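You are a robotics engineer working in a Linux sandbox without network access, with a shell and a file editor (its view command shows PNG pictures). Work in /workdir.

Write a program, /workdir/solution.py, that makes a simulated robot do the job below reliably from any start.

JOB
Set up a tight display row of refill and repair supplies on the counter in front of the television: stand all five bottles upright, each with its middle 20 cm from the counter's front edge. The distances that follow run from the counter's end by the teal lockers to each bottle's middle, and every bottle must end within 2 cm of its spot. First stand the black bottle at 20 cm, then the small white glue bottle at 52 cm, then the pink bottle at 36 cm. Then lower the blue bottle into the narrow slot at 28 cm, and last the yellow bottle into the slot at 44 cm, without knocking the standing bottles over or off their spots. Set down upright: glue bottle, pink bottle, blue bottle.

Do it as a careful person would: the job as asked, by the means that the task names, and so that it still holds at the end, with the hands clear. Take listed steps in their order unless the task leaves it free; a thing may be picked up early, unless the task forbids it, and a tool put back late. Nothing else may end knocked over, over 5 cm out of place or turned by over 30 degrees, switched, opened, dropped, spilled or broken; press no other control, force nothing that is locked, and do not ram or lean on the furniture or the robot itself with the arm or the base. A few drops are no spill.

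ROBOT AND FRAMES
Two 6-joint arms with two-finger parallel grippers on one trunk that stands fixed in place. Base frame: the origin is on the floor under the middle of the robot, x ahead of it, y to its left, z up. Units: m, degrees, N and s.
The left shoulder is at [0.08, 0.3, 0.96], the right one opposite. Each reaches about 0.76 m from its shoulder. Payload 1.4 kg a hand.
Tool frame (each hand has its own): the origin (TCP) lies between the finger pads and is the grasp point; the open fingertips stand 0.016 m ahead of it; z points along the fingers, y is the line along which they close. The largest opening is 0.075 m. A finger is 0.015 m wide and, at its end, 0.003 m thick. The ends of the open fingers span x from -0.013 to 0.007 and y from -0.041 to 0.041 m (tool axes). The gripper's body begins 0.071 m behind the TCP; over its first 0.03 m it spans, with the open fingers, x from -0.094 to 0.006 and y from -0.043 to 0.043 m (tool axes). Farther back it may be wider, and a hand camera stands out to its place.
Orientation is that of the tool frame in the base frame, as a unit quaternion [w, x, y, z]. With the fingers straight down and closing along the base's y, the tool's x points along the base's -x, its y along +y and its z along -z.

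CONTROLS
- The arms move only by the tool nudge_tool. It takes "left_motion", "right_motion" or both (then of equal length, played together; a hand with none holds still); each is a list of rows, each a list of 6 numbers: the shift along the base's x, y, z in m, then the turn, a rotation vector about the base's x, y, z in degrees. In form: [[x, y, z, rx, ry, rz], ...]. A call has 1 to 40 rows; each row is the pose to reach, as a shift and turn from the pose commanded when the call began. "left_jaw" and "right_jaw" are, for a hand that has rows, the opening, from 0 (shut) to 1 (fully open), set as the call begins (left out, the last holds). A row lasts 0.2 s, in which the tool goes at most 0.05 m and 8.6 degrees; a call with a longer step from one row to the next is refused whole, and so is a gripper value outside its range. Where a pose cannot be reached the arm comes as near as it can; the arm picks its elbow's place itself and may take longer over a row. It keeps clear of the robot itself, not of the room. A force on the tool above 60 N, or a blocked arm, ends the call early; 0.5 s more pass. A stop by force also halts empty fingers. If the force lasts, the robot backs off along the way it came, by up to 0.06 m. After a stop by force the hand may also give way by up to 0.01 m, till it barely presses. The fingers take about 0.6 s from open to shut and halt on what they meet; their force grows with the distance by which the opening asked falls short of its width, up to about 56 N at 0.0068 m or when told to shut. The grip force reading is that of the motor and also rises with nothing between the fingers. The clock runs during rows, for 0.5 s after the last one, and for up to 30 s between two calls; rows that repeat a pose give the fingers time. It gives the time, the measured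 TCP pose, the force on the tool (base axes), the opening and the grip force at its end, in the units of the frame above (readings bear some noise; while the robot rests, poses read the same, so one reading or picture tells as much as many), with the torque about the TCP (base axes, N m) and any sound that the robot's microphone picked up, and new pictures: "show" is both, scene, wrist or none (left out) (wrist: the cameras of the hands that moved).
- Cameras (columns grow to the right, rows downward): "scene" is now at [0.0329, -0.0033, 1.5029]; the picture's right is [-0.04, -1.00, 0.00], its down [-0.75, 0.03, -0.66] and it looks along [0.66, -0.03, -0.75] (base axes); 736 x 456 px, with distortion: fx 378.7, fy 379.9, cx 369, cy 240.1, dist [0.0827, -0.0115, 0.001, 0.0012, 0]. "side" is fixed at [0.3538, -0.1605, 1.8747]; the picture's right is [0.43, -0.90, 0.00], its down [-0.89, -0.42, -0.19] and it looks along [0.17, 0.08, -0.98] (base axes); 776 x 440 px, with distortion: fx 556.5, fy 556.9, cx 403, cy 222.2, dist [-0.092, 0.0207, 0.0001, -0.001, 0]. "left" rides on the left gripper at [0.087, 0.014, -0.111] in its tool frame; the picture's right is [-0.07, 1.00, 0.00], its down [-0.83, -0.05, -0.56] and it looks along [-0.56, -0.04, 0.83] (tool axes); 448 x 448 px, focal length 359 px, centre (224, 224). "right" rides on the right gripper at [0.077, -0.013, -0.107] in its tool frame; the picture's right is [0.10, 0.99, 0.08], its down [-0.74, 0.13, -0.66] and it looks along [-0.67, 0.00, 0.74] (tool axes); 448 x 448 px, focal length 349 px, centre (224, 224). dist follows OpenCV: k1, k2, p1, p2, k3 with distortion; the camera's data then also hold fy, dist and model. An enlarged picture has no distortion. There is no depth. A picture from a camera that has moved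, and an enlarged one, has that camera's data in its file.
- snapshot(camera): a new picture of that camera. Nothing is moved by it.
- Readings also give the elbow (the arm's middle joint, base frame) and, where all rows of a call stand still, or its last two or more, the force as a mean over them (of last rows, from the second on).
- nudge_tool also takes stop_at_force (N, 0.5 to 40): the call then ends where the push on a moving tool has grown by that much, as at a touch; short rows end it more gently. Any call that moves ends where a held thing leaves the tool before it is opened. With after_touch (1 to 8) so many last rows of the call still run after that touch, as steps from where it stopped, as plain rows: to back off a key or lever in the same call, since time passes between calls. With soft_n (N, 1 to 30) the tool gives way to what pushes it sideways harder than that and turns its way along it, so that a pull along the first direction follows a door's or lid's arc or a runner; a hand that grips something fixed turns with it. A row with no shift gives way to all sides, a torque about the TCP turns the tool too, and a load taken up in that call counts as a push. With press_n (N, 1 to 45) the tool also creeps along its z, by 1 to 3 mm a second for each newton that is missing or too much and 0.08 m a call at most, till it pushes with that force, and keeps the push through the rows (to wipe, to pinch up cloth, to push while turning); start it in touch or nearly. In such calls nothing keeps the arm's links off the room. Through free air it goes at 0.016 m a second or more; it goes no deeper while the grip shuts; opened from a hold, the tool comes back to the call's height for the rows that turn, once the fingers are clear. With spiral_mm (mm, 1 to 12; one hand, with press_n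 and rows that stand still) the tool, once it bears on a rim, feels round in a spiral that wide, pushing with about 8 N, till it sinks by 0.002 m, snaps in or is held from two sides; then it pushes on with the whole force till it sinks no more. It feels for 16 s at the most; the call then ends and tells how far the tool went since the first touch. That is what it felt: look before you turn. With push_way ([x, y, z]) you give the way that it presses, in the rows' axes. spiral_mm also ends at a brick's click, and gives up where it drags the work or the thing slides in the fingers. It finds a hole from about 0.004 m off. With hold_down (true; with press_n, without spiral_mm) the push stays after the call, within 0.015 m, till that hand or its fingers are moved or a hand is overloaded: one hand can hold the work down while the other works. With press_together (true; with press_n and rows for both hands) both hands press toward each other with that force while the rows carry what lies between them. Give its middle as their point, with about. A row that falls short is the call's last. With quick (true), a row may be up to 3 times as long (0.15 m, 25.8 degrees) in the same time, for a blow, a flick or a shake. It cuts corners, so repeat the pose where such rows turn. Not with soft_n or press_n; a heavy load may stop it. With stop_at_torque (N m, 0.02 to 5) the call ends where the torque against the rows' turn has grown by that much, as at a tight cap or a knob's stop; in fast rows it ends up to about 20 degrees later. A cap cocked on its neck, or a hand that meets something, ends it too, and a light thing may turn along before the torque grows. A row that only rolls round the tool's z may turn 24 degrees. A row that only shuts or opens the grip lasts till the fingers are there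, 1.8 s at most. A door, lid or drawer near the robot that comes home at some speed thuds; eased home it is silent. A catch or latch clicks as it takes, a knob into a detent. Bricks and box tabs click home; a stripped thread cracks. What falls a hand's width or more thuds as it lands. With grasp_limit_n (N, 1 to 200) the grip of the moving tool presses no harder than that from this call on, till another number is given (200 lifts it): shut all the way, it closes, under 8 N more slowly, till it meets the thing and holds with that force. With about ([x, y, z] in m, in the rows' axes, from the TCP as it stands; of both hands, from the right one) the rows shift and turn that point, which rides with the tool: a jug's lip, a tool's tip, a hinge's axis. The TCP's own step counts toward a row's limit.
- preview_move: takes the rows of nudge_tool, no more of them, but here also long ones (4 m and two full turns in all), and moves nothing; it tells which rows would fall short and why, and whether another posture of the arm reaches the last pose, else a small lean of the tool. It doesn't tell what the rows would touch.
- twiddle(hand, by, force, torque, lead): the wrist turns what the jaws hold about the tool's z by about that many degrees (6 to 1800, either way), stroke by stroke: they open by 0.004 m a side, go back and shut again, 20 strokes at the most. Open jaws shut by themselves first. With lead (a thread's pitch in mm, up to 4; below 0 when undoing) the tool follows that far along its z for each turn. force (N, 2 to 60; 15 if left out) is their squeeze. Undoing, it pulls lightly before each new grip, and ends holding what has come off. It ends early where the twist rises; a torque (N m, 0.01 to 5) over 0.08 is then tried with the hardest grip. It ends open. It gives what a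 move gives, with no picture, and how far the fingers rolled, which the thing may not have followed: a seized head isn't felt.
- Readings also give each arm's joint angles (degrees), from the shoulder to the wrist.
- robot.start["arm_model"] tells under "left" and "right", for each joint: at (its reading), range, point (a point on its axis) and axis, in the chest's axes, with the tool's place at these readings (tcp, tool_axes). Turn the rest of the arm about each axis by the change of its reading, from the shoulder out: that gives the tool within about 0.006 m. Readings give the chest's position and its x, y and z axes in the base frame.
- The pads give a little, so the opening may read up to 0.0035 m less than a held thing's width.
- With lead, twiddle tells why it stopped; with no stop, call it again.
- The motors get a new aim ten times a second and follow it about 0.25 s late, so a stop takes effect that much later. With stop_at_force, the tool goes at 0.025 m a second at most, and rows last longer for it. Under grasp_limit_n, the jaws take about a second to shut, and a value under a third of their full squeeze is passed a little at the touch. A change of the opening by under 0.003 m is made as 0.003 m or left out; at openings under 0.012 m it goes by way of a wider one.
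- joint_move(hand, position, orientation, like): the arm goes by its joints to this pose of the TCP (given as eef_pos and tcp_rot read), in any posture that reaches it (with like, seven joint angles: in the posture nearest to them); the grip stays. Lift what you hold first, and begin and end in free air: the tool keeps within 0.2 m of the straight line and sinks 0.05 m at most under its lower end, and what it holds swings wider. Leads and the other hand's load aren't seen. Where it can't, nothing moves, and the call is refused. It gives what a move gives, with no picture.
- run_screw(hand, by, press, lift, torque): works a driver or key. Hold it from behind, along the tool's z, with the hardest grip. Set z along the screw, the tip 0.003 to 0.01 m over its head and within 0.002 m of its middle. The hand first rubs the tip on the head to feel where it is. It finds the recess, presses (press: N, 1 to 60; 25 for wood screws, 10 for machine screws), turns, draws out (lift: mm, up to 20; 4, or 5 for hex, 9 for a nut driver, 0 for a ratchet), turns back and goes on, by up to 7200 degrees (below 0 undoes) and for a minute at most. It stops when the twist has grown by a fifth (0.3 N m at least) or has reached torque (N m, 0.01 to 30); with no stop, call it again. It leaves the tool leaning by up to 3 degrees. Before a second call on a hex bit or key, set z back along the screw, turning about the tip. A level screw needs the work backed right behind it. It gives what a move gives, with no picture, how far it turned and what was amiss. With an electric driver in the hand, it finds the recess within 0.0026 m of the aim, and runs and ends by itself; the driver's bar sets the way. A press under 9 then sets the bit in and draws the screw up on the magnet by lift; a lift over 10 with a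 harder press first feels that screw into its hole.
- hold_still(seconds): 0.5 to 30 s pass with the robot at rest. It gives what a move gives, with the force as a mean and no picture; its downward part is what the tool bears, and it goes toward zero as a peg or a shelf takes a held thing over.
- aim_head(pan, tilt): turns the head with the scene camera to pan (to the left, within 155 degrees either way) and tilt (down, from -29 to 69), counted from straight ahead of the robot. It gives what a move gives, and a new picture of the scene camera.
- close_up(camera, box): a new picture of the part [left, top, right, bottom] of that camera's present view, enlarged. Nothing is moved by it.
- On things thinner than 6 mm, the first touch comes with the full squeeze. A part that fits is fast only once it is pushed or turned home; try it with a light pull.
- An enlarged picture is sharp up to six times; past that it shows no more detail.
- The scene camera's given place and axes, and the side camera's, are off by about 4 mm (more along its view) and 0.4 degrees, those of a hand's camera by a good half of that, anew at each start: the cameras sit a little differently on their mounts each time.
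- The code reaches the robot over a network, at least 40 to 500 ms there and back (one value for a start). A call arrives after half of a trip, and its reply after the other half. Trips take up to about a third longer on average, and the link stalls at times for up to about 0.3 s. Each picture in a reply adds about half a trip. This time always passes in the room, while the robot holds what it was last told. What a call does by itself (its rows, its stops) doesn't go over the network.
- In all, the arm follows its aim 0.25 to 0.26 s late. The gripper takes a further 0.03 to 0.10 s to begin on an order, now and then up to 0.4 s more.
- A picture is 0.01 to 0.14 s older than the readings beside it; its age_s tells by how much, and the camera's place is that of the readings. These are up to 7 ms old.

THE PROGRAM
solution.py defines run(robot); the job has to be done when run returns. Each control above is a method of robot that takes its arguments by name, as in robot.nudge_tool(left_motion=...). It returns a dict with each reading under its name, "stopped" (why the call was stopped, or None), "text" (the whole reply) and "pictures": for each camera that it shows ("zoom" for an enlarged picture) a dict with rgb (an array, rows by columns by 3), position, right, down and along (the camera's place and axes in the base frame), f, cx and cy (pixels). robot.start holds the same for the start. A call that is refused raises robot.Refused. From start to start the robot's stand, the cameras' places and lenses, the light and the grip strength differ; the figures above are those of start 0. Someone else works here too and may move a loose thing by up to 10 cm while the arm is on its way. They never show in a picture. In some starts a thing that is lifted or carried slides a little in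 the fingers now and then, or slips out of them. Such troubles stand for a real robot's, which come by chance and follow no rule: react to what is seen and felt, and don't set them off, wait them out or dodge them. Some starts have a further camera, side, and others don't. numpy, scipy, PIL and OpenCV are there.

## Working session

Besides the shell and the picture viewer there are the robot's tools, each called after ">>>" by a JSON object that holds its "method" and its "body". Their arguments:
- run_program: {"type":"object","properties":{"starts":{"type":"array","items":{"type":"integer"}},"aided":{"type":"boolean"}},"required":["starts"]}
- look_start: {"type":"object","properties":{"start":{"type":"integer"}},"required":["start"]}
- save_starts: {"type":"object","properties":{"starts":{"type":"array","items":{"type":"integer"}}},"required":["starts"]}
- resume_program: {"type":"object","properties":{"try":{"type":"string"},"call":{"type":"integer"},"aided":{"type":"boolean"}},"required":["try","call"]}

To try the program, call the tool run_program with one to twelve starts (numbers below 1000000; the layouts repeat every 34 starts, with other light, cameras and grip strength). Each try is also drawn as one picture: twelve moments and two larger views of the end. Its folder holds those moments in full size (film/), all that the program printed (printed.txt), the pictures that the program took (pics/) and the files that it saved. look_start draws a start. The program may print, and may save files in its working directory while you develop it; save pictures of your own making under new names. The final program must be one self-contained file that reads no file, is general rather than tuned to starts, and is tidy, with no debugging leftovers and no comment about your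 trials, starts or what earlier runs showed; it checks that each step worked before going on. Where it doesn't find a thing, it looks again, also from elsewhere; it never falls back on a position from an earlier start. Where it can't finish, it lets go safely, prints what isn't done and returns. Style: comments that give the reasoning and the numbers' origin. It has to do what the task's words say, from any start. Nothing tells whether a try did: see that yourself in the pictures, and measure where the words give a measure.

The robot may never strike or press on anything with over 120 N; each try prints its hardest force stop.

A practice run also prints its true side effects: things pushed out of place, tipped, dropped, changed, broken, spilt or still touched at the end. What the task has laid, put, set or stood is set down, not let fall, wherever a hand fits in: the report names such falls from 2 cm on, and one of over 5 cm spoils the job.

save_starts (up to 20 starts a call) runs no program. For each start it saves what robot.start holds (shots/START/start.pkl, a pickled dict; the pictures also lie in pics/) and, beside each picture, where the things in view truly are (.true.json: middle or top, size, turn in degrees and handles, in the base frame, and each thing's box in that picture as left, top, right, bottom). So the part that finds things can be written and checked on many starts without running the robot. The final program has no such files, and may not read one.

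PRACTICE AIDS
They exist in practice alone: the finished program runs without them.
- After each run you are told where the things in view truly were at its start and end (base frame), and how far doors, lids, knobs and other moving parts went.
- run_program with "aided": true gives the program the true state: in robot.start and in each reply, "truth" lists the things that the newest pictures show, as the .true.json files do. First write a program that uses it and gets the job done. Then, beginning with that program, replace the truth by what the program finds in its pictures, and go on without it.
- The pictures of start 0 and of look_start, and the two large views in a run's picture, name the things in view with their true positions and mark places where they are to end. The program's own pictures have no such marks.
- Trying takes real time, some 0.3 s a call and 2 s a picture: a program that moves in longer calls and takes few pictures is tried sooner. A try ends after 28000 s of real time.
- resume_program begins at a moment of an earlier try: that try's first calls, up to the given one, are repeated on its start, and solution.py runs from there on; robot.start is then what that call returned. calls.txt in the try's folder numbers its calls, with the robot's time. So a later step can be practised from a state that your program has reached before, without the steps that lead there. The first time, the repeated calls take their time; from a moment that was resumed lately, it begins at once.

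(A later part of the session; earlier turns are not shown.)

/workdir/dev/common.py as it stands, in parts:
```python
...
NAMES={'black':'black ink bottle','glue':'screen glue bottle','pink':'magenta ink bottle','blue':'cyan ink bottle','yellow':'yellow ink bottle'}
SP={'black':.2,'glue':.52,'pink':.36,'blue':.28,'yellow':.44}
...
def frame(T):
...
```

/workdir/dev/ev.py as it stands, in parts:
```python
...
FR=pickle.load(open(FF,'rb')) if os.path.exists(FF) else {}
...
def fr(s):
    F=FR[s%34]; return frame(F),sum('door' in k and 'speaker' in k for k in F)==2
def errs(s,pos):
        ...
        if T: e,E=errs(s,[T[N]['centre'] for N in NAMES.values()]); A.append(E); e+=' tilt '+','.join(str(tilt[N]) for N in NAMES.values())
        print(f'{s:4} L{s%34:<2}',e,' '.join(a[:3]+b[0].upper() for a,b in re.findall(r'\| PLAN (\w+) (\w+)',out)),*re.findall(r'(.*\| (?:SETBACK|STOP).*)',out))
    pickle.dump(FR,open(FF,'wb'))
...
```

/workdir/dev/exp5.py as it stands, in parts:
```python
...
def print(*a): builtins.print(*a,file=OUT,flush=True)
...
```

```bash
cd /workdir/dev; python - <<'E'
s=open('ev.py').read()
s=s.replace('''    F=FR[s%34]; return frame(F),sum('door' in k and 'speaker' in k for k in F)==2''','''    F=FR[s%34]; c,u,v,z=frame(F); L=F.get('demo counter speaker left door'); t=F['demo counter top']
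    if L and 'demo counter speaker right door' not in F:
        d=np.subtract(L['pivot'],L['handles'][0])[:2]; a=np.arctan2(d[1],d[0])+np.arcsin(0.032/np.linalg.norm(d))
        u=np.array([np.cos(a),np.sin(a)]); v=np.array([u[1],-u[0]])
        c=np.array(t["top"][:2])-u*(t["size"][0]/2+.02)-v*(t["size"][1]/2+.02)
    return (c,u,v,z),bool(L)''')
s=s.replace("*re.findall(r'(.*\\| (?:SETBACK|STOP).*)',out))","*[re.sub(r'stopped.*hand\\): ','',x)[:50] for x in re.findall(r'(.*\\| (?:SETBACK).*)',out)[:4]])")
s=s.replace("        print(f'{s:4} L","""        M=np.array([[float(x) for x in re.findall(r'survey \\| locate '+n+r' .*\\[(.*)\\]',out)[-1].split()] for n in NAMES])-[[1e3*x,200] for x in SP.values()]
        if T: e+=' meas.err '+' '.join(f'{a:.0f},{b:.0f}' for a,b in (E-M)[:2])
        print(f'{s:4} L""")
open('ev.py','w').write(s)
E
python ev.py ../runs/009* ../runs/010*; for r in 110 106 103 112; do grep '| scale' ../runs/010_start$r/out.txt | grep -v far | sed 's/.*scale//' | tr '\n' ';'; echo; done; python replay.py ../runs/010*
```

```text
   7 L7    6, -4   4,  4   0, -2  -7, -2  -2, -0 max  7.6? tilt 4,2,1,2,3 meas.err 2,-0 3,-2 blaR gluL pinL bluL yelL
  16 L16   2,  2   8,  3  -1, -0  -1,  5   6,  1 max  8.1 tilt 3,1,1,2,1 meas.err 0,1 3,1 blaR gluL gluL pinR bluR yelL
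  21 L21   0,  3  -3,  6   2,  1   0, -1  -3,  1 max  6.3? tilt 1,2,1,2,2 meas.err 0,-1 -3,-3 blaL gluL gluL pinL bluL yelL
  43 L9    7,  2   7, -2   6, -0   5, -1  10,  3 max 10.5 tilt 1,0,1,1,1 meas.err 3,4 9,2 blaR gluL pinR bluR yelL
 103 L1   11,  2   9, -3   8, -1   9, -1  10,  3 max 10.7 tilt 2,3,1,2,1 meas.err 1,3 5,1 blaR blaR gluL pinR pinR bluR yelL black leave | SETBACK the right arm the held thing pink leave | SETBACK the right arm the held thing 
 104 L2   -3, -4   5, -1   3, -0   0, -2   2, -2 max  5.4? tilt 4,1,4,3,4 meas.err 1,-1 4,-1 blaL gluL pinL bluL bluL yelL blue leave | SETBACK the blue bottle does not come
 106 L4    6,  2  13,  4   1,  0  -0,  1  11,  3 max 13.4 tilt 4,1,3,4,4 meas.err 2,1 3,-0 blaR gluL pinR bluR yelL
 110 L8    7,  0  10,  1  11,  2   7,  2  16,  1 max 15.5 tilt 1,1,1,1,1 meas.err 4,1 6,1 blaR gluL gluL pinL bluR yelL yelL
 112 L10  -0, -3  -9,  1  -8, -5  -4, -2  -9, -3 max  9.6 tilt 2,1,3,4,4 meas.err 0,-1 -0,-2 blaR gluL pinL bluR yelL yelL
 117 L15   1, -2  -4, -2  -2, -2  -2, -1  -5,  3 max  6.4 tilt 2,1,1,2,4 meas.err -1,-2 -3,-4 blaR gluL pinL bluL yelL
 119 L17   4,  3  -0,  3  -0, -2   1,  2   0, -2 max  5.2 tilt 3,1,3,3,4 meas.err 2,0 3,-0 blaR gluL pinL bluR yelL
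 121 L19  -1,  7   9,  1   2, -0  -2,  2   5, -0 max  9.5 tilt 3,1,3,3,4 meas.err 3,2 6,1 blaR gluL pinL bluR bluR yelL
 124 L22   2,  7   7,  6   2,  3  -5,  3   4,  4 max  8.9 tilt 1,1,2,2,1 meas.err 2,5 7,4 blaR gluL pinL bluR yelL
 125 L23   7,  2   4,  3   4,  0   2,  2   4,  1 max  7.0 tilt 1,2,1,2,1 meas.err 2,2 3,1 blaR gluL pinL bluR yelL
 127 L25   8,  1   3,  3   3, -1 -178,-163 146,-120 max 241.8 tilt 4,1,4,5,0 meas.err 1,1 1,0 blaR gluL pinL bluR bluR bluR bluR bluR bluR bluR bluR bluR bluR bluR bluR bluR bluR bluR bluR bluR blue leave | SETBACK the blue bottle does not come blue leave | SETBACK the blue bottle does not come blue leave | SETBACK the blue bottle does not come blue leave | SETBACK the blue bottle does not come
 132 L30   4,  4   1,  2   1,  2  10,  5  -2,  3 max 11.5 tilt 1,1,2,1,2 meas.err 0,2 1,-1 blaR gluL pinL bluR yelL
mean [[3.8, 1.4], [3.9, 1.7], [2.0, -0.3], [-10.3, -9.5], [12.0, -6.5]] sd [[3.6, 3.3], [5.6, 2.6], [4.2, 1.8], [43.6, 39.8], [35.2, 29.5]]
 right 1.0029 1.0029; black 0.9797 0.993; left 0.987 0.9908; glue 0.9874 0.9901; left 0.9816 0.9885; glue 0.9874 0.9885; left 0.9848 0.9894; pink 0.9908 0.9897; right 0.9923 0.9872; blue 0.9852 0.9869; left 0.9921 0.9883; yellow 0.9963 0.9894; left 0.9861 0.9883; yellow 0.9723 0.9852;
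 right 1.0282 1.0282; black 0.9991 1.0157; left 0.9974 1.0091; glue 1.0184 1.0111; right 1.015 1.0073; pink 1.0357 1.0123; right 1.0166 1.0127; blue 1.0182 1.0135; left 1.0013 1.0143; yellow 1.027 1.0159;
 right 0.9986 0.9986; black 0.9964 0.9977; right 0.9966 0.9965; black 0.9889 0.9933; left 1.0142 1.0009; glue 1.0083 1.0025; right 0.9819 0.9983; pink 1.0169 1.0016; right 0.9823 1.0017; pink 1.0169 1.0017; right 0.9858 1.0025; blue 1.0001 1.0022; left 1.0134 1.002; yellow 1.0057 1.0025;
 right 1.0442 1.0442; black 1.0199 1.0338; left 0.9897 1.0178; glue 1.0117 1.0165; left 0.9842 1.0149; pink 1.0274 1.0171; right 1.0372 1.0155; blue 1.0125 1.015; left 0.9871 1.0156; yellow 1.0125 1.0152; left 0.9876 1.0153; yellow 1.0125 1.0153;
 103 end 0.95 -0.37 7.00 0.60 | end 0.95 0.003 -0.25 0.65 | corner 0.89 0.57 0.015 0.035 0.009 0.044 | front 1.00 0.32 0.000 || [ 0. -0.] [0. 0.]
 104 end 0.66 -0.36 -1.00 0.64 | end 0.63 0.004 -0.35 0.34 | corner 0.94 0.65 0.077 0.036 0.081 0.030 | front 0.85 0.22 -0.100 || [0. 4.] [0. 2.]?
 106 end 0.92 -0.35 1.00 0.54 | end 0.89 0.002 -0.35 0.68 | corner 0.87 0.55 0.064 0.034 0.059 0.042 | front 0.96 0.28 -0.150 || [0. 1.] [0. 0.]
 110 end 0.87 -0.36 -3.00 0.61 | end 0.87 0.001 0.050 0.56 | corner 0.88 0.59 0.086 0.036 0.082 0.042 | front 0.98 0.31 -0.25 || [-1.  2.] [-1.  1.]
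 112 end 0.92 -0.34 1.00 0.61 | end 0.91 -0.002 0.150 0.78 | corner 0.74 0.51 0.057 0.034 0.052 0.040 | front 0.90 0.26 -0.22 || [-3.  2.] [-3.  1.]
 117 end 0.78 -0.35 3.00 0.60 | end 0.76 -0.001 -0.050 0.46 | corner 0.90 0.59 0.043 0.036 0.038 0.042 | front 1.00 0.33 0.000 || [0. 1.] [0. 1.]
 119 end 0.89 -0.35 5.00 0.51 | end 0.85 0.004 -0.55 0.55 | corner 0.81 0.51 0.032 0.035 0.025 0.047 | front 0.88 0.24 -0.20 || [-1.  1.] [-1. -0.]
 121 end 0.85 -0.36 4.00 0.54 | end 0.89 0.004 -0.45 0.61 | corner 0.87 0.56 0.036 0.035 0.032 0.041 | front 0.99 0.27 -0.38 || [-2. -1.] [-2.  1.]
 124 end 0.97 -0.37 -3.00 0.62 | end 0.94 0.001 0.100 0.57 | corner 0.82 0.54 0.075 0.035 0.080 0.029 | front 0.98 0.29 0.075 || [-0. -2.] [-0. -2.]
 125 end 0.89 -0.34 1.00 0.57 | end 0.88 -0.001 -0.150 0.60 | corner 0.77 0.49 0.064 0.034 0.059 0.041 | front 0.95 0.29 -0.40 || [-2.  1.] [-2. -1.]
 127 end 0.95 -0.37 7.00 0.64 | end 0.94 0.003 -0.70 0.65 | corner 0.87 0.54 0.021 0.035 0.026 0.028 | front 1.00 0.29 -0.125 || [-1. -1.] [-1.  0.]
 132 end 0.96 -0.36 6.00 0.54 | end 0.93 0.002 -0.40 0.61 | corner 0.85 0.56 0.049 0.037 0.043 0.045 | front 1.00 0.31 0.075 || [-0. -1.] [-0. -0.]
```

```bash
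cd /workdir/dev && wc -l *.py && sed -n 1,330p main.py
```

```text
    12 cams.py
    22 col.py
    43 common.py
    38 ev.py
    80 exp2.py
    52 exp3.py
   154 exp4.py
   161 exp5.py
    11 fr.py
    26 fr2.py
    21 kin.py
   900 main.py
    32 plantest.py
    12 reach.py
    28 replay.py
    11 sheet.py
     8 show.py
    13 slip.py
    19 summ.py
    12 t1.py
     7 t10.py
    26 t2.py
    27 t3.py
    10 t4.py
    33 t5.py
    24 t6.py
    38 t7.py
     4 t8.py
    21 t9.py
   187 vis.py
    26 wrap.py
  2058 total
"""Stand five bottles in a tight row on the counter in front of the television.

The head camera measures the counter's corner and the bottles. A hand takes each bottle
from the front by its body, guided by its own camera, carries it just above the counter
and lowers it onto its spot. The head camera checks the row after every bottle.
Lengths are in metres, in the base frame as the head camera sees it.
"""
from collections import namedtuple
from itertools import product

import cv2
import numpy as np
from scipy.spatial.transform import Rotation as Rot

# The job: distances from the counter's end, in the order asked, and from its front edge.
SPOTS = {"black": 0.20, "glue": 0.52, "pink": 0.36, "blue": 0.28, "yellow": 0.44}
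ROW = 0.20
TOLERANCE = 0.02

# The row lies near the limit of reach, which shrinks with height, so bottles travel low.
CARRY_HEIGHT = 0.025
GRIP_FORCE = 30  # N, ten times the weight of a full ink bottle
FULL_OPENING = 0.075

UP = np.array([0.0, 0.0, 1.0])
LEFT = np.array([0.0, 1.0, 0.0])


class Setback(Exception):
    """A step did not work as planned; the job goes on from a new look."""


def ramp(x, zero, one):
    return np.clip((x - zero) / (one - zero), 0, 1)


def length(v):
    return np.linalg.norm(v, axis=-1)


def unit(v):
    return v / length(v)[..., None]


def around(limit, step):
    return step * np.arange(-round(limit / step), round(limit / step) + 1)


def grid(*ranges):
    return np.stack(np.meshgrid(*ranges, indexing="ij"), -1).reshape(-1, len(ranges))


def level(heading):
    """The level direction so many degrees to the left of straight ahead."""
    angle = np.radians(heading)
    return np.stack([np.cos(angle), np.sin(angle), 0 * angle], -1)


def heading_of(v):
    return np.degrees(np.arctan2(v[..., 1], v[..., 0]))


def turned(heading):
    return Rot.from_rotvec(np.multiply.outer(heading, UP), degrees=True)


def pointing(heading, pitch):
    """Fingers toward the heading, pitch degrees below level, closing sideways."""
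    return turned(heading) * Rot.from_euler("y", 90 + pitch, degrees=True)


# ---------------------------------------------------------------- seeing

class View:
    """A picture with its camera, and how much each pixel is like each colour of the job."""

    WOOD = np.array([0.70, 0.56, 0.42])  # the counter's light oak under neutral light

    def __init__(self, picture):
        self.eye = np.array(picture["position"], float)
        self.axes = np.array([picture[key] for key in ("right", "down", "along")], float)
        self.focal = np.array([picture["f"], picture.get("fy", picture["f"])])
        self.centre = np.array([picture["cx"], picture["cy"]])
        self.radial = picture.get("dist", (0, 0))[:2]
        self.rgb = cv2.GaussianBlur(np.float32(picture["rgb"]) / 255, (0, 0), 0.8)
        self.size = np.array(self.rgb.shape[1::-1])

        # Wood fills most of what lies below the horizon, so it serves as the grey card.
        pixels = np.dstack(np.meshgrid(*map(np.arange, self.size)))
        below = (pixels - self.centre) / self.focal @ self.axes[:2, 2] + self.axes[2, 2] < 0.05
        hue, sat, val = cv2.split(cv2.cvtColor(self.rgb, cv2.COLOR_RGB2HSV))
        woody = below & (hue > 8) & (hue < 60) & (sat > 0.08) & (sat < 0.7) & (val > 0.2)
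        if woody.sum() > 500:
            self.rgb *= np.float32(self.WOOD / np.median(self.rgb[woody], axis=0))
            hue, sat, val = cv2.split(cv2.cvtColor(self.rgb, cv2.COLOR_RGB2HSV))

        def tint(middle, near, far, pale, rich):
            off = np.abs((hue - middle + 180) % 360 - 180)
            return ramp(off, far, near) * ramp(sat, pale, rich) * ramp(val, 0.1, 0.3)

        # Wide ramps, since it is the step across an outline that counts, not the level.
        self.likeness = {
            "black": ramp(val, 0.6, 0.08),
            "white": ramp(sat, 0.52, 0.18) * ramp(val, 0.3, 0.55),
            "pink": tint(338, 20, 36, 0.25, 0.5),
            "blue": tint(195, 16, 30, 0.2, 0.45),
            "yellow": tint(46, 8, 20, 0.35, 0.65) * ramp(val, 0.25, 0.45),
            "wood": tint(30, 10, 20, 0.14, 0.28),
        }

    def project(self, points):
        local = (points - self.eye) @ self.axes.T
        flat = local[..., :2] / np.maximum(local[..., 2:], 1e-3)
        r2 = np.minimum((flat ** 2).sum(-1, keepdims=True), 2.0)
        return flat * (1 + self.radial[0] * r2 + self.radial[1] * r2 ** 2) * self.focal + self.centre

    def sample(self, image, points):
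        """The image at a table of points; NaN outside the picture."""
        where = np.float32(self.project(points) - 0.5)
        return np.concatenate([  # OpenCV takes fewer than 2**15 rows at a time
            cv2.remap(image, where[k:k + 30000], None, cv2.INTER_LINEAR, borderValue=(np.nan,) * 4)
            for k in range(0, len(where), 30000)])

    def along(self, image, starts, runs, count=24):
        """The image on each of the lines from a start along its run."""
        shares = np.linspace(0.05, 0.95, count)[:, None]
        return self.sample(image, starts[..., None, :] + shares * runs[..., None, :])

    def edge(self, starts, runs, across, strong):
        """For each line, 0 to 1: how its colour step compares with a strong one."""
        one, other = (self.along(self.rgb, starts + side, runs) for side in (across, -across))
        return np.tanh(length(np.nan_to_num(one - other).mean(1)) / strong)


class Bottle:
    """A bottle's shape and place, and the means to find it in a picture."""

    # Body and cap as (radius, level) in shares of the height, traced from their outlines.
    INK = [[(0.229, 0.0), (0.229, 0.732), (0.098, 0.855)], [(0.098, 0.855), (0.098, 1.0)]]
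    GLUE = [[(0.168, 0.0), (0.168, 0.622)], [(0.084, 0.622), (0.084, 0.728), (0.018, 1.0)]]
    LABEL = (0.2, 0.62)  # between these levels a label may hide the ink's colour

    def __init__(self, name):
        self.name = name
        self.is_ink = name != "glue"
        self.parts = self.INK if self.is_ink else self.GLUE
        self.colours = (name, name) if self.is_ink else ("white", "yellow")
        self.height = 0.122 if self.is_ink else 0.096  # the usual size, till it is measured
        self.foot = None
        self.seen = False
        self.placings = 0

    @property
    def middle(self):
        return self.foot + UP * self.height / 2

    @property
    def radius(self):
        return self.parts[0][0][0] * self.height

    @property
    def grip_level(self):
        """As high as the pads still lie wholly on the straight body; caps give no hold."""
        return self.parts[0][1][1] * self.height - 0.012

    def distance(self, points):
        """About how far the points are from the body and the cone over shoulder and cap."""
        away, up = length((points - self.foot)[..., :2]), points[..., 2] - self.foot[2]
        (r0, z0), (r1, z1) = np.array([self.parts[0][1], self.parts[1][-1]]) * self.height
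        cone = ((away - r0) * (z1 - z0) + (up - z0) * (r0 - r1)) / np.hypot(z1 - z0, r0 - r1)
        return np.max([away - r0, cone, up - z1], axis=0)

    def outline(self, eye, spacing):
        """Colour, outline points and outward normals of body and cap, about the middle."""
        ahead = unit(-eye)
        side = unit(np.cross(ahead, UP))
        screen = np.array([side, np.cross(ahead, side)]).T

        def flat(points):
            return np.float32(points @ screen * length(eye) / ((points - eye) @ ahead)[:, None])

        circle = level(np.arange(0, 360, 6.0))
        loops = []
        for part in self.parts:
            rims = np.vstack([r * circle + (z - 0.5) * UP for r, z in part]) * self.height
            hull = cv2.convexHull(flat(rims) * 1000, returnPoints=False)[:, 0]
            loops.append(rims[np.r_[hull, hull[0]]])
        for colour, loop, other in zip(self.colours, loops, map(flat, loops[::-1])):
            run = np.r_[0, np.cumsum(length(np.diff(flat(loop), axis=0)))]
            at = np.arange(spacing / 2, run[-1], spacing)
            points = np.stack([np.interp(at, run, column) for column in loop.T], 1)
            normals = unit(np.cross(np.diff(loop, axis=0)[np.searchsorted(run, at) - 1], points - eye))
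            normals *= np.sign(((points - loop.mean(0)) * normals).sum(1))[:, None]
            keep = np.array([cv2.pointPolygonTest(other, tuple(p), False) < 0 for p in flat(points)])
            if self.is_ink:
                share = points[:, 2] / self.height + 0.5
                keep &= (share < self.LABEL[0]) | (share > self.LABEL[1]) | (np.arange(len(at)) % 3 == 0)
            yield colour, points[keep], normals[keep]

    def match(self, view, middles, blur):
        """For each middle, 0 to 1: is there the bottle's colour just inside its outline only?"""
        eyes = view.eye - middles
        usual = np.array([np.median(length(eyes[:, :2])), 0, np.median(eyes[:, 2])])
        facing = turned(-heading_of(eyes)).as_matrix()
        scores = []
        for colour, points, normals in self.outline(usual, self.height / 20):
            inner, outer = (view.sample(view.likeness[colour], middles[:, None] + (points + d * normals) @ facing)
                            for d in (-blur, blur))
            scores.append(np.nan_to_num(0.3 * inner + 0.7 * ramp(inner - outer, 0, 0.5), nan=0.3))
        return np.hstack(scores).mean(1)

    def fit(self, view, middle, may_pitch=False):
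        """Draw the outline onto the nearest edges. Gives middle, lean and the share that fits."""
        lean = Rot.identity()
        ahead = unit(middle - view.eye)
        # Leaning toward the camera shows only from near by; otherwise it is held at nought.
        prior = np.diag([1e-3] * 3 + [5e-4] * 3)
        prior[3:, 3:] += (0 if may_pitch else 10) * (np.eye(3) - np.outer(ahead, ahead))
        for span in (0.006, 0.004, 0.003, 0.002, 0.002):
            steps = around(span + 0.002, 0.00025)
            rows, gaps, weights = [], [], []
            for colour, points, normals in self.outline(lean.inv().apply(view.eye - middle), 0.002):
                points, normals = lean.apply(points), lean.apply(normals)
                across = middle + points[:, None] + steps[:, None] * normals[:, None]
                like, rgb = view.sample(view.likeness[colour], across), view.sample(view.rgb, across)
                # The sharpest change within 1 mm, where the likeness falls within 4 mm.
                edge = np.nan_to_num(length(rgb[:, 6:-10] - rgb[:, 10:-6])
                                     * ramp(like[:, :-16] - like[:, 16:], 0.02, 0.25))
                best = edge.argmax(1)
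                rows.append(np.c_[normals, np.cross(points, normals)])
                gaps.append(steps[8 + best])
                weights.append(ramp(edge.max(1), 0.005, 0.05) * (best > 0) * (best < edge.shape[1] - 1))
            rows, gaps, weights = np.vstack(rows), np.hstack(gaps), np.hstack(weights)
            pull, step = prior @ np.r_[0, 0, 0, lean.as_rotvec()], np.zeros(6)
            for _ in range(8):
                trust = weights / (1 + ((gaps - rows @ step) / (span / 4)) ** 2)
                step = np.linalg.solve(rows.T @ (rows * trust[:, None]) + prior, rows.T @ (trust * gaps) - pull)
            step /= max(1, length(step[:3]) / 0.05)
            middle, lean = middle + step[:3], Rot.from_rotvec(step[3:]) * lean
        return middle, lean, np.mean((weights > 0.2) & (np.abs(gaps - rows @ step) < 0.001))

    def sight(self, view, spread):
        """Middle and lean as a hand's camera sees them, or None if it is not about there."""
        ahead = unit(self.middle - view.eye)
        side = unit(np.cross(UP, ahead))
        sheet = grid(around(min(spread, 0.03), 0.003), around(spread, 0.004)) @ [side, np.cross(ahead, side)]
        guesses = []
        for depth in around(spread, 0.012):
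            middles = self.middle + depth * ahead + sheet
            scores = self.match(view, middles, 0.004)
            guesses.append((scores.max(), middles[scores.argmax()]))
        guesses.sort(key=lambda guess: -guess[0])
        middle, lean, share = max((self.fit(view, guess, True) for _, guess in guesses[:3]), key=lambda f: f[2])
        note("sight", self.name, round(guesses[0][0], 2), round(share, 2), (middle - self.middle) * 1e3, lean.as_rotvec(degrees=True))  #DBG
        # A patch of the right colour with no outline scores 0.3, and half an outline fits anything.
        found = guesses[0][0] > 0.45 and share > 0.5 and lean.magnitude() < np.radians(15)
        return (middle, lean) if found and length(middle - self.middle) < 1.5 * spread else None


class Scene:
    """What the head camera knows: the counter's corner and edges, and the bottles on it.

    One camera gives everything but the scale. The top is first taken to be at a usual
    counter's height; hands and grips then serve as rulers, and all is scaled about the eye.
    """

    HEAD_AIMS = [(0, 47), (-20, 47), (20, 47), (0, 35), (-40, 52), (40, 52)]

    def __init__(self, link):
        self.link = link
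        self.bottles = [Bottle(name) for name in SPOTS]
        self.top = 0.88
        self.rulers = {}
        self.scale = 1.0
        self.wide = self.corner = self.along = self.inward = None

    def point(self, from_end, from_front):
        return self.corner + np.multiply.outer(from_end, self.along) + np.multiply.outer(from_front, self.inward)

    def measure(self, point):
        """Distances from the counter's end and from its front edge."""
        return np.linalg.solve(np.array([self.along, self.inward]).T[:2], (point - self.corner)[:2])

    def miss(self, bottle):
        return self.measure(bottle.foot) - (SPOTS[bottle.name], ROW)

    def aim(self, pan, tilt):
        self.wide = View(self.link("aim_head", pan=float(pan), tilt=float(tilt))["pictures"]["scene"])

    def close_up(self, points):
        pixels = np.clip(self.wide.project(np.array(points)), 8, self.wide.size - 8)
        box = [*(pixels.min(0) - 8), *(pixels.max(0) + 8)]
        return View(self.link("close_up", camera="scene", box=[int(b) for b in box])["pictures"]["zoom"])

    def find_counter(self):
        """Look round till bottles, and to their right the counter's corner, are in view."""
        places = grid(np.arange(0.35, 0.85, 0.006), around(0.7, 0.006), [self.top])
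        for pan, tilt in self.HEAD_AIMS:
            self.aim(pan, tilt)
            scores = [b.match(self.wide, places + UP * b.height / 2, 0.006) for b in self.bottles]
            feet = [places[score.argmax()] for score in scores if score.max() > 0.6]
            note("wide", [round(s.max(), 2) for s in scores])  #DBG
            if len(feet) >= 3 and self.find_edges(np.median(feet, axis=0)):
                return True
        return False

    def find_edges(self, inside):
        """Measure the end, the corner and the front edge from a point among the bottles."""
        def end_line(view, start, heading, shifts, turns, across):
            shift, turn = grid(shifts, turns).T
            starts, ways = start + shift[:, None] * LEFT, level(heading + turn)
            score = 0
            for piece in (starts + a * ways for a in (0, 0.08, 0.16, 0.24, 0.32)):
                wood = np.nan_to_num(view.along(view.likeness["wood"], piece + 0.015 * LEFT, 0.08 * ways, 6))
                score += view.edge(piece, 0.08 * ways, across * LEFT, 0.15) * ramp(wood.mean(1), 0, 0.5) / 5
            best = score.argmax()
            note("end", round(score[best], 2), shift[best], turn[best], score[np.abs(shift - shift[best]) > 4 * across].max())  #DBG
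            return starts[best], heading + turn[best], score[best]

        # The end is the long straight edge with wood on its left.
        start, heading, _ = end_line(self.wide, inside, 0, -np.arange(0, 0.7, 0.003), around(20, 1), 0.004)
        view = self.close_up([start + a * level(heading) + b * LEFT for a in (0, 0.4) for b in (-0.03, 0.03)])
        start, heading, sure = end_line(view, start, heading, around(0.008, 0.00025), around(2, 0.05), 0.0007)
        inward, along = level(heading), level(heading + 90)

        # The front edge is wood against wood and faint. But at the corner the slab stands out
        # against the room: its edge turns down, and below it the cabinet steps back.
        view = self.close_up([start + a * inward + b * along for a in (-0.26, 0.02) for b in (-0.03, 0.16)])
        back, thick = grid(np.arange(0, 0.22, 0.0005), np.arange(0.02, 0.05, 0.0005)).T
        upper = start - back[:, None] * inward
```

```bash
cd /workdir/dev && sed -n 331,760p main.py
```

```text
        lower = upper - thick[:, None] * UP
        score = (view.edge(upper, 0.03 * inward, 0.0006 * along, 0.3)
                 + view.edge(upper, lower - upper, 0.0006 * along, 0.3)
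                 + view.edge(lower, 0.015 * along, 0.0006 * inward, 0.3)
                 + view.edge(upper + 0.03 * along, 0.12 * along, 0.0006 * inward, 0.04) / 2
                 + view.edge(lower + 0.03 * along, 0.12 * along, 0.0006 * inward, 0.04) / 2) / 4
        best = score.argmax()
        alt = (score * (np.abs(back - back[best]) > 0.004)).argmax(); note("corner", round(score[best], 2), round(score[alt], 2), back[best], thick[best], back[alt], thick[alt])  #DBG
        self.corner, self.along, self.inward = upper[best], along, inward

        # Summed over the row's length, the slab's two faint edges give their direction.
        view = self.close_up(self.point(*grid([0.1, 0.7], [-0.07, 0.04]).T))
        ways = level(heading + 90 + around(1.5, 0.025))
        fits = sum(view.edge(corner + a * ways, 0.05 * ways, 0.001 * inward, 0.04)
                   for corner in (upper[best], lower[best]) for a in np.arange(0.1, 0.66, 0.05)) / 24
        self.along = ways[fits.argmax()]
        note("front", round(fits.max(), 2), round(np.median(fits), 2), heading_of(self.along) - heading - 90)  #DBG
        return sure > 0.45 and score[best] > 0.5 and fits.max() > 1.4 * np.median(fits)

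    def locate(self):
        """Foot and height of each bottle that is seen standing on this stretch of counter."""
        corners = self.point(*grid([-0.02, 0.8], [-0.02, 0.33]).T)
        view = self.close_up([*corners, *(corners + 0.13 * UP)])
        places = self.point(*grid(np.arange(0.01, 0.8, 0.004), np.arange(0.005, 0.33, 0.004)).T)
        found = {}
        for bottle in self.bottles:
            middles = places + UP * bottle.height / 2
            scores = bottle.match(view, middles, 0.005)
            middle, lean, share = bottle.fit(view, middles[scores.argmax()])
            # Along the line of sight, size and distance trade off; the foot is on the counter.
            size = (self.top - view.eye[2]) / (middle[2] - bottle.height / 2 - view.eye[2])
            height = bottle.height * (size if bottle.foot is None else 1)
            ray = middle - view.eye
            foot = view.eye + ray * (self.top + height / 2 - view.eye[2]) / ray[2] - UP * height / 2
            note("locate", bottle.name, round(scores.max(), 2), round(share, 2), round(size, 3), round(np.degrees(lean.magnitude()), 1), self.measure(foot) * 1e3)  #DBG
            doubt = 0.25 if bottle.foot is None else 0.06
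            if scores.max() > 0.55 and share > 0.55 and abs(size - 1) < doubt and lean.magnitude() < np.radians(6):
                found[bottle] = foot, height
        return found

    def survey(self):
        """Renew all bottles' places, with the head turned a little if one is not found."""
        found = self.locate()
        facing = heading_of(self.point(0.36, ROW))
        for pan, tilt in ((facing - 12, 42), (facing + 12, 52), (facing, 47)):
            if len(found) < len(self.bottles):
                self.aim(pan, tilt)
                found.update(self.locate())
        inks = [height for bottle, (_, height) in found.items() if bottle.is_ink]
        for bottle in self.bottles:
            bottle.seen = bottle in found
            if bottle.seen:
                bottle.foot, bottle.height = found[bottle]
                if bottle.is_ink and abs(bottle.height / np.median(inks) - 1) < 0.02:
                    bottle.height = np.median(inks)  # within what can be measured they are alike

    def check_unmoved(self):
        """With an arm in the picture, a bottle may be hidden; one seen elsewhere was moved."""
        for bottle, (foot, _) in self.locate().items():
            if bottle.seen and length(foot - bottle.foot) > 0.008:
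                raise Setback(f"the {bottle.name} bottle has moved")

    def rescale(self, ruler, factor, error):
        """A ruler, good to a share error, says that all is factor times as big as thought."""
        self.rulers[ruler] = self.scale * factor, error ** -2
        scales, weights = zip(*self.rulers.values())
        change = np.average(scales, weights=weights) / self.scale
        eye = self.wide.eye
        self.scale *= change
        self.corner = eye + change * (self.corner - eye)
        self.top = self.corner[2]
        for bottle in self.bottles:
            bottle.height *= change
            if bottle.foot is not None:
                bottle.foot = eye + change * (bottle.foot - eye)
        note("scale", ruler, round(self.rulers[ruler][0], 4), round(self.scale, 4))  #DBG


# ---------------------------------------------------------------- moving

class Link:
    """The robot with its newest readings; replies that only bring a picture have none."""

    def __init__(self, robot):
        self.robot, self.readings = robot, robot.start

    def __call__(self, control, **arguments):
        try:
            reply = getattr(self.robot, control)(**arguments)
        except self.robot.Refused as refusal:
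            raise Setback(f"{control} was refused: {refusal}") from refusal
        if "left_eef_pos" in reply:
            self.readings = reply
        return reply


class Arm:
    """One arm, commanded in the head camera's frame and helped over its soft joints."""

    # From robot.start["arm_model"]: a turning base, three links in a vertical plane, a wrist.
    SHOULDER = 0.02
    LINKS = np.array([0.264, 0.2523, 0.074])
    WRIST_TO_TCP = np.array([0.044, 0.0, 0.1663])
    # From the lag between commanded and read joint angles: give under load, and friction.
    STIFFNESS = np.array([80.0, 80, 80, 10, 10, 10])  # N m / rad
    FRICTION = np.radians([0.2, 0.6, 0.5, 0.47, 0.35, 0.25])

    def __init__(self, link, side):
        self.link, self.side = link, side
        self.outward = 1 if side == "left" else -1
        self.root = np.array([0.06, 0.3 * self.outward, 0.96])
        # How the readings differ from where the hand truly is, as its camera finds out.
        self.offset, self.twist = np.zeros(3), Rot.identity()
        self.command = self.reading()
        self.direction = np.zeros(6)  # the way that each joint last turned, -1 to 1
        self.bias = np.zeros(6)  # what is left of the lag, as a shift and a turn
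        self.load = 0.0  # N
        position, rotation = self.reading()
        self.camera = rotation.inv().apply(link.readings["pictures"][side]["position"] - position)

    def reading(self):
        readings = self.link.readings
        return (np.array(readings[self.side + "_eef_pos"]),
                Rot.from_quat(np.roll(readings[self.side + "_tcp_rot"], -1)))

    def pose(self):
        position, rotation = self.reading()
        return position - self.offset, self.twist.inv() * rotation

    def opening(self):
        return self.link.readings[self.side + "_grip_width"]

    def look(self):
        view = View(self.link("snapshot", camera=self.side)["pictures"][self.side])
        view.eye = self.pose()[0] + self.twist.inv().apply(view.eye - self.reading()[0])
        view.axes = self.twist.inv().apply(view.axes)
        return view

    def joints(self, position, rotation):
        """Joint angles (elbow up) for poses as read, and how far the arm is from full stretch."""
        upper, fore, last = self.LINKS
        wrist = position - rotation.apply(self.WRIST_TO_TCP) - self.root
        swing = heading_of(wrist)
        pitch, yaw, roll = (turned(-swing) * rotation * pointing(0, 0).inv()).as_euler("YZX").T
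        out = length(wrist[..., :2]) - self.SHOULDER - last * np.cos(pitch)
        up = wrist[..., 2] + last * np.sin(pitch)
        span = np.hypot(out, up)
        elbow = np.arccos(np.clip((span ** 2 - upper ** 2 - fore ** 2) / (2 * upper * fore), -1, 1))
        lift = -np.arctan2(up, out) - np.arctan2(fore * np.sin(elbow), upper + fore * np.cos(elbow))
        return np.stack([np.radians(swing), lift, elbow, pitch - lift - elbow, yaw, roll], -1), upper + fore - span

    def tool(self, joints):
        slopes, swing = np.cumsum(joints[1:4]), Rot.from_rotvec(joints[0] * UP)
        rotation = swing * Rot.from_euler("YZX", [slopes[2], *joints[4:]]) * pointing(0, 0)
        wrist = swing.apply([self.SHOULDER + self.LINKS @ np.cos(slopes), 0, -self.LINKS @ np.sin(slopes)])
        return self.root + wrist + rotation.apply(self.WRIST_TO_TCP), rotation

    def slack(self, position, rotation):
        """Reach to spare at these poses; none where the wrist would near its stops at 88 degrees."""
        joints, slack = self.joints(position + self.offset, self.twist * rotation)
        return np.where(np.abs(joints[..., 3:]).max(-1) < np.radians(80), slack, -1)

    def levers(self, joints):
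        """How far the tool rises for a radian of each joint."""
        heights = [self.tool(joints + change)[0][2] for change in 1e-4 * np.eye(6)]
        return (heights - self.tool(joints)[0][2]) / 1e-4

    def aim_for(self, position, rotation):
        """The command under which the tool comes to rest at this pose."""
        joints, _ = self.joints(position + self.bias[:3], Rot.from_rotvec(self.bias[3:]) * rotation)
        joints += self.FRICTION * self.direction + self.load * self.levers(joints) / self.STIFFNESS
        # The elbow's stop is at 2 degrees. What it can't give, its neighbours make up for.
        lacking = max(0.0, np.radians(4) - joints[2])
        joints[1:4] += lacking * np.array([-0.5, 1, -0.5])
        return self.tool(joints)

    def move(self, *poses, step=0.03):
        """Go straight from pose to pose, step metres a row. Gives the shift and turn still lacking."""
        start, facing = self.reading()
        before, _ = self.joints(start, facing)
        commands = []
        for position, rotation in poses:
            end, last = position + self.offset, self.twist * rotation
            turn = (last * facing.inv()).as_rotvec(degrees=True)
            count = int(max(length(end - start) / step, length(turn) / min(5, 300 * step))) + 1
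            for share in np.arange(1, count + 1) / count:
                pose = start + share * (end - start), Rot.from_rotvec(share * turn, degrees=True) * facing
                joints, _ = self.joints(*pose)
                self.direction = np.clip(self.direction + (joints - before) / np.radians(0.15), -1, 1)
                before = joints
                commands.append(self.aim_for(*pose))
            start, facing = end, last
        self.send(commands)
        position, rotation = self.reading()
        note("move", self.side, self.link.readings["clock"], "at", position * 1e3, "lack", (start - position) * 1e3, (facing * rotation.inv()).as_rotvec(degrees=True), "load", round(self.load, 2), "F", self.link.readings[self.side + "_force"], self.opening())  #DBG
        return np.r_[start - position, (facing * rotation.inv()).as_rotvec()]

    def send(self, commands):
        """Play commanded poses, filled in so that no row is over its limits, 40 rows a call."""
        rows, (start, facing) = [], self.command
        for position, rotation in commands:
            turn = (rotation * facing.inv()).as_rotvec()
            count = int(max(length(position - start) / 0.045, length(turn) / np.radians(8))) + 1
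            rows += [(start + share * (position - start), Rot.from_rotvec(share * turn) * facing)
                     for share in np.arange(1, count + 1) / count]
            start, facing = position, rotation
        for batch in (rows[k:k + 40] for k in range(0, len(rows), 40)):
            start, facing = self.command
            motion = [np.r_[p - start, (r * facing.inv()).as_rotvec(degrees=True)].tolist() for p, r in batch]
            reply = self.link("nudge_tool", **{self.side + "_motion": motion})
            self.command = batch[-1]
            if reply["stopped"] or "out of reach" in reply["text"]:
                note("STOP", reply["stopped"], [l for l in reply["text"].split("\n") if "reach" in l])  #DBG
                self.command = self.reading()  # a call that ends early leaves its aim there
                raise Setback(f"the {self.side} arm stopped: {reply['stopped'] or 'out of reach'}")

    def travel(self, *poses, step=0.03):
        """Move the empty hand through free air, where any lag is the arm's own."""
        lacking = self.move(*poses, step=step)
        self.bias = np.clip(self.bias + 0.5 * lacking, *np.outer([-1, 1], [0.015] * 3 + [0.06] * 3))
        return length(lacking[:3])

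    def carry(self, *poses, step):
        """Move with a bottle, and weigh it by how far the hand sags. Gives the shift lacking."""
        lacking = self.move(*poses, step=step)[:3]
        levers = self.levers(self.joints(*self.reading())[0])
        self.load = np.clip(self.load + 0.8 * lacking[2] / (levers ** 2 / self.STIFFNESS).sum(), 0, 6)
        return lacking

    def set_jaws(self, opening):
        reply = self.link("nudge_tool", grasp_limit_n=GRIP_FORCE, **{
            self.side + "_motion": [[0.0] * 6] * 2, self.side + "_jaw": min(1.0, float(opening) / FULL_OPENING)})
        note("jaws", opening, self.opening(), reply["stopped"])  #DBG
        if reply["stopped"]:
            self.command = self.reading()

    def park(self, *by_way_of):
        """Rest beside the trunk, short of the counter and out of the head camera's view of it."""
        self.travel(*by_way_of, (np.array([0.30, 0.58 * self.outward, 1.12]), pointing(35 * self.outward, 30)))

    def shape(self, opening):
        """Balls (centres in tool axes, radii) on those sides of the hand that can meet things."""
        # A finger is 3 mm thick at its tip and, by its pictures, 0.41 mm more for each mm back.
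        balls = [(0.005, side * (opening / 2 + 0.003 + 0.41 * (0.016 - z)), z, 0)
                 for side in (-1, 1) for z in np.linspace(0.016, -0.054, 6)]
        balls += [(0.006, y, z, 0) for y in around(0.043, 0.0215) for z in (-0.075, -0.1, -0.125, -0.15)]
        # The camera, a 24 mm cube behind its lens, hangs below the hand on a stalk.
        x, y, z = self.camera + (0.008, 0, -0.011)
        balls += [(x, y, z, 0.018), (0.65 * x, y, z, 0.014), (0.35 * x, y, z, 0.014)]
        return np.array(balls)[:, :3], np.array(balls)[:, 3]


# ---------------------------------------------------------------- planning

# goal is (from the end, from the front); take and put are the hand's headings. The bottle first
# goes ahead by lead (back, if below nought), and comes to its goal straight over the last entry.
Plan = namedtuple("Plan", "cost bottle goal arm pitch take put lead entry")

FAR, NEAR = 0.12, 0.05  # how far short of a bottle the hand stops to look
LOOK_PITCH = 28  # at this pitch or more, the hand's camera has the bottle's foot in view


def grip_point(bottle, foot, heading):
    """The bottle's axis is 2 mm ahead of the TCP: still on the pads, where the fingers are thinner."""
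    return foot + UP * bottle.grip_level - 0.002 * level(heading)


def route(plan, scene):
    """Feet and headings at the corners of a bottle's way."""
    start, end = plan.bottle.foot + UP * CARRY_HEIGHT, scene.point(*plan.goal) + UP * CARRY_HEIGHT
    feet = [start, start + plan.lead * level(plan.take), end - plan.entry * level(plan.put), end]
    return np.array(feet), np.array([plan.take, plan.take, plan.put, plan.put])


def clearance(scene, bottle, arm, opening, positions, rotations):
    """For each pose, the room between the hand and the counter or any other bottle."""
    centres, radii = arm.shape(opening)
    points = positions[:, None] + centres @ rotations.inv().as_matrix()
    others = [b.distance(points) for b in scene.bottles if b is not bottle and b.foot is not None]
    return (np.min([points[..., 2] - scene.top, *others], axis=0) - radii).min(1)


def narrow_opening(bottle):
    return min(FULL_OPENING, 2 * bottle.radius + 0.009)


def tightness(room):
    """The cost of a narrow pass: nothing from 2 cm on, rising ever faster below that."""
    return np.where(room > -0.004, 4 * (np.maximum(0, 0.02 - room) / 0.02) ** 2, np.inf)


def approaches(scene, bottle, foot, arm, pitch, headings, shortfall):
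    """The best few (cost, heading) at which the hand comes to a bottle standing at this foot."""
    grips, rotations = grip_point(bottle, foot, headings), pointing(headings, pitch)
    slack = arm.slack(grips + UP * CARRY_HEIGHT, rotations)
    if slack.max() < -shortfall:
        return []
    room = np.min([clearance(scene, bottle, arm, narrow_opening(bottle), grips - back * level(headings), rotations)
                   for back in np.linspace(0, FAR, 9)], axis=0)
    # The readings are truest with a straight wrist, and the row is roomiest from straight in front.
    easiest = (heading_of(foot - arm.root) + heading_of(scene.inward)) / 2
    costs = (tightness(room) + 0.001 * (headings - easiest) ** 2
             + 50 * np.maximum(0, 0.02 - slack) + 500 * np.maximum(0, 0.003 - slack))
    return sorted((c, h) for c, h, s in zip(costs, headings, slack) if s >= -shortfall and c < np.inf)[:4]


def plan_move(scene, arms, bottle, goal, take=None):
    """The cheapest way to bring the bottle to the goal with one hand, or None."""
    best = None
    headings = heading_of(scene.inward) + around(48, 3)
    others = [b for b in scene.bottles if b is not bottle and b.foot is not None]
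    legs = np.linspace(0, 3, 31)
    # Flatter reaches farther; steeper lifts the hand's camera off the counter.
    for arm, pitch in product(arms, range(16, 47, 3)):
        takes = approaches(scene, bottle, bottle.foot, arm, pitch, headings if take is None else np.array([take]), 0.004)
        puts = takes and approaches(scene, bottle, scene.point(*goal), arm, pitch, headings, 0.014)
        for (cost1, heading1), (cost2, heading2) in product(takes, puts):
            for lead, entry in ((0, 0.085), (0, 0), (0.05, 0), (0.05, 0.085), (-0.085, 0.085), (-0.085, 0)):
                plan = Plan(0, bottle, goal, arm, pitch, heading1, heading2, lead, entry)
                feet, turns = route(plan, scene)
                cost = cost1 + cost2 + 0.02 * pitch + 5 * length(np.diff(feet, axis=0)).sum()
                if best and cost >= best.cost or not all(0.02 < scene.measure(f)[1] < 0.28 for f in feet[1:3] if length(f - feet[0]) > 0):
                    continue
                feet = np.stack([np.interp(legs, range(4), column) for column in feet.T], 1)
                turns = np.interp(legs, range(4), turns)
                grips, rotations = grip_point(bottle, feet, turns), pointing(turns, pitch)
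                room = min([clearance(scene, bottle, arm, 2 * bottle.radius, grips, rotations).min()]
                           + [b.distance(feet).min() - bottle.radius for b in others])
                cost += tightness(room)
                if cost < (best.cost if best else np.inf) and arm.slack(grips, rotations).min() >= -0.014:
                    best = plan._replace(cost=cost)
    return best


def plan_detour(scene, arms, bottle, goal, movable):
    """A move to a waiting place after which the bottle can be brought to its goal, or None.

    That clears a bottle out of the way, or hands this one over to the other arm.
    """
    places = grid(np.arange(0.08, 0.7, 0.04), [0.06, 0.11])
    moves = [(length(scene.point(*place) - b.foot), b, place) for b in movable for place in places]
    for _, mover, place in sorted(moves, key=lambda move: move[0]):
        foot, waiting = mover.foot, scene.point(*place)
        if any(length(b.foot - waiting) < 0.09 for b in scene.bottles if b is not mover and b.foot is not None):
            continue
        mover.foot = waiting
        then = plan_move(scene, arms, bottle, goal)
        mover.foot = foot
        first = then and plan_move(scene, arms, mover, place)
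        if first:
            return first
    return None


# ---------------------------------------------------------------- the job

class Transfer:
    """One bottle taken, carried and set down."""

    def __init__(self, scene, plan):
        self.scene, self.plan, self.arm, self.bottle = scene, plan, plan.arm, plan.bottle
        self.grip = None  # the opening while the bottle is held
        self.standing = None  # the hand's height while the held bottle stands

    def run(self):
        note("PLAN", self.bottle.name, self.arm.side, self.plan._replace(bottle=0, arm=0))  #DBG
        try:
            self.approach()
            self.take()
            self.bring()
        finally:
            self.leave()

    def pose(self, foot, heading):
        return grip_point(self.bottle, foot, heading), pointing(heading, self.plan.pitch)

    def looking_pose(self, short):
        position, _ = self.pose(self.bottle.foot - short * level(self.plan.take), self.plan.take)
        return position, pointing(self.plan.take, max(self.plan.pitch, LOOK_PITCH))

    def widest_opening(self, position, rotation):
        """The opening that leaves the fingers no less room outside than inside."""
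        way = position - np.outer(np.linspace(0, FAR, 9), level(heading_of(rotation.apply(UP))))
        narrow = narrow_opening(self.bottle)
        room = clearance(self.scene, self.bottle, self.arm, narrow, way + UP * 0.0, rotation).min()
        return np.clip(narrow + room - 0.0045, narrow, FULL_OPENING)

    def sight(self, spread):
        """Find the bottle from the hand, and so learn where the hand truly is."""
        arm, bottle = self.arm, self.bottle
        view = arm.look()
        sighting = bottle.sight(view, spread)
        if sighting is None:
            raise Setback(f"the {bottle.name} bottle is not in front of the {arm.side} hand")
        middle, lean = sighting
        # The line from head to hand, as the joints give it and as the two views do, is a ruler.
        position, rotation = arm.reading()
        read = position + rotation.apply(arm.camera) - self.scene.wide.eye
        ray = bottle.middle - self.scene.wide.eye
        height = bottle.height
        self.scene.rescale(arm.side, read @ ray / ((ray - arm.twist.apply(middle - view.eye)) @ ray), 0.013)
        middle = view.eye + (middle - view.eye) * bottle.height / height
        # The lean is good to a degree or two only, so it is taken in part.
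        lean = Rot.from_rotvec(0.6 * lean.as_rotvec())
        position, _ = arm.pose()
        arm.offset = arm.offset + position + lean.inv().apply(middle - position) - bottle.middle
        arm.twist = arm.twist * lean
        note("offset", arm.offset * 1e3, arm.twist.as_rotvec(degrees=True))  #DBG

    def approach(self):
        arm, plan = self.arm, self.plan
        position, rotation = self.looking_pose(FAR)
        tag(self.bottle.name + " far")  #DBG
        # 15 cm up, the hand's camera passes over the bottles.
        arm.travel((position + 0.15 * UP - 0.02 * level(plan.take), rotation), (position + 0.01 * UP, rotation))
        self.scene.check_unmoved()
        self.sight(0.036 if arm.side in self.scene.rulers else 0.072)
        self.plan = plan_move(self.scene, [arm], self.bottle, plan.goal, plan.take)
        if self.plan is None:
            self.plan = plan
            raise Setback(f"the {arm.side} arm turns out not to reach")
        note("REPLAN", self.plan._replace(bottle=0, arm=0))  #DBG
        tag(self.bottle.name + " pre")  #DBG
        arm.set_jaws(self.widest_opening(*self.pose(self.bottle.foot, plan.take)))
        arm.travel(self.looking_pose(NEAR), step=0.015)
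        self.sight(0.012)

    def take(self):
        arm, bottle = self.arm, self.bottle
        tag(bottle.name + " at")  #DBG
```

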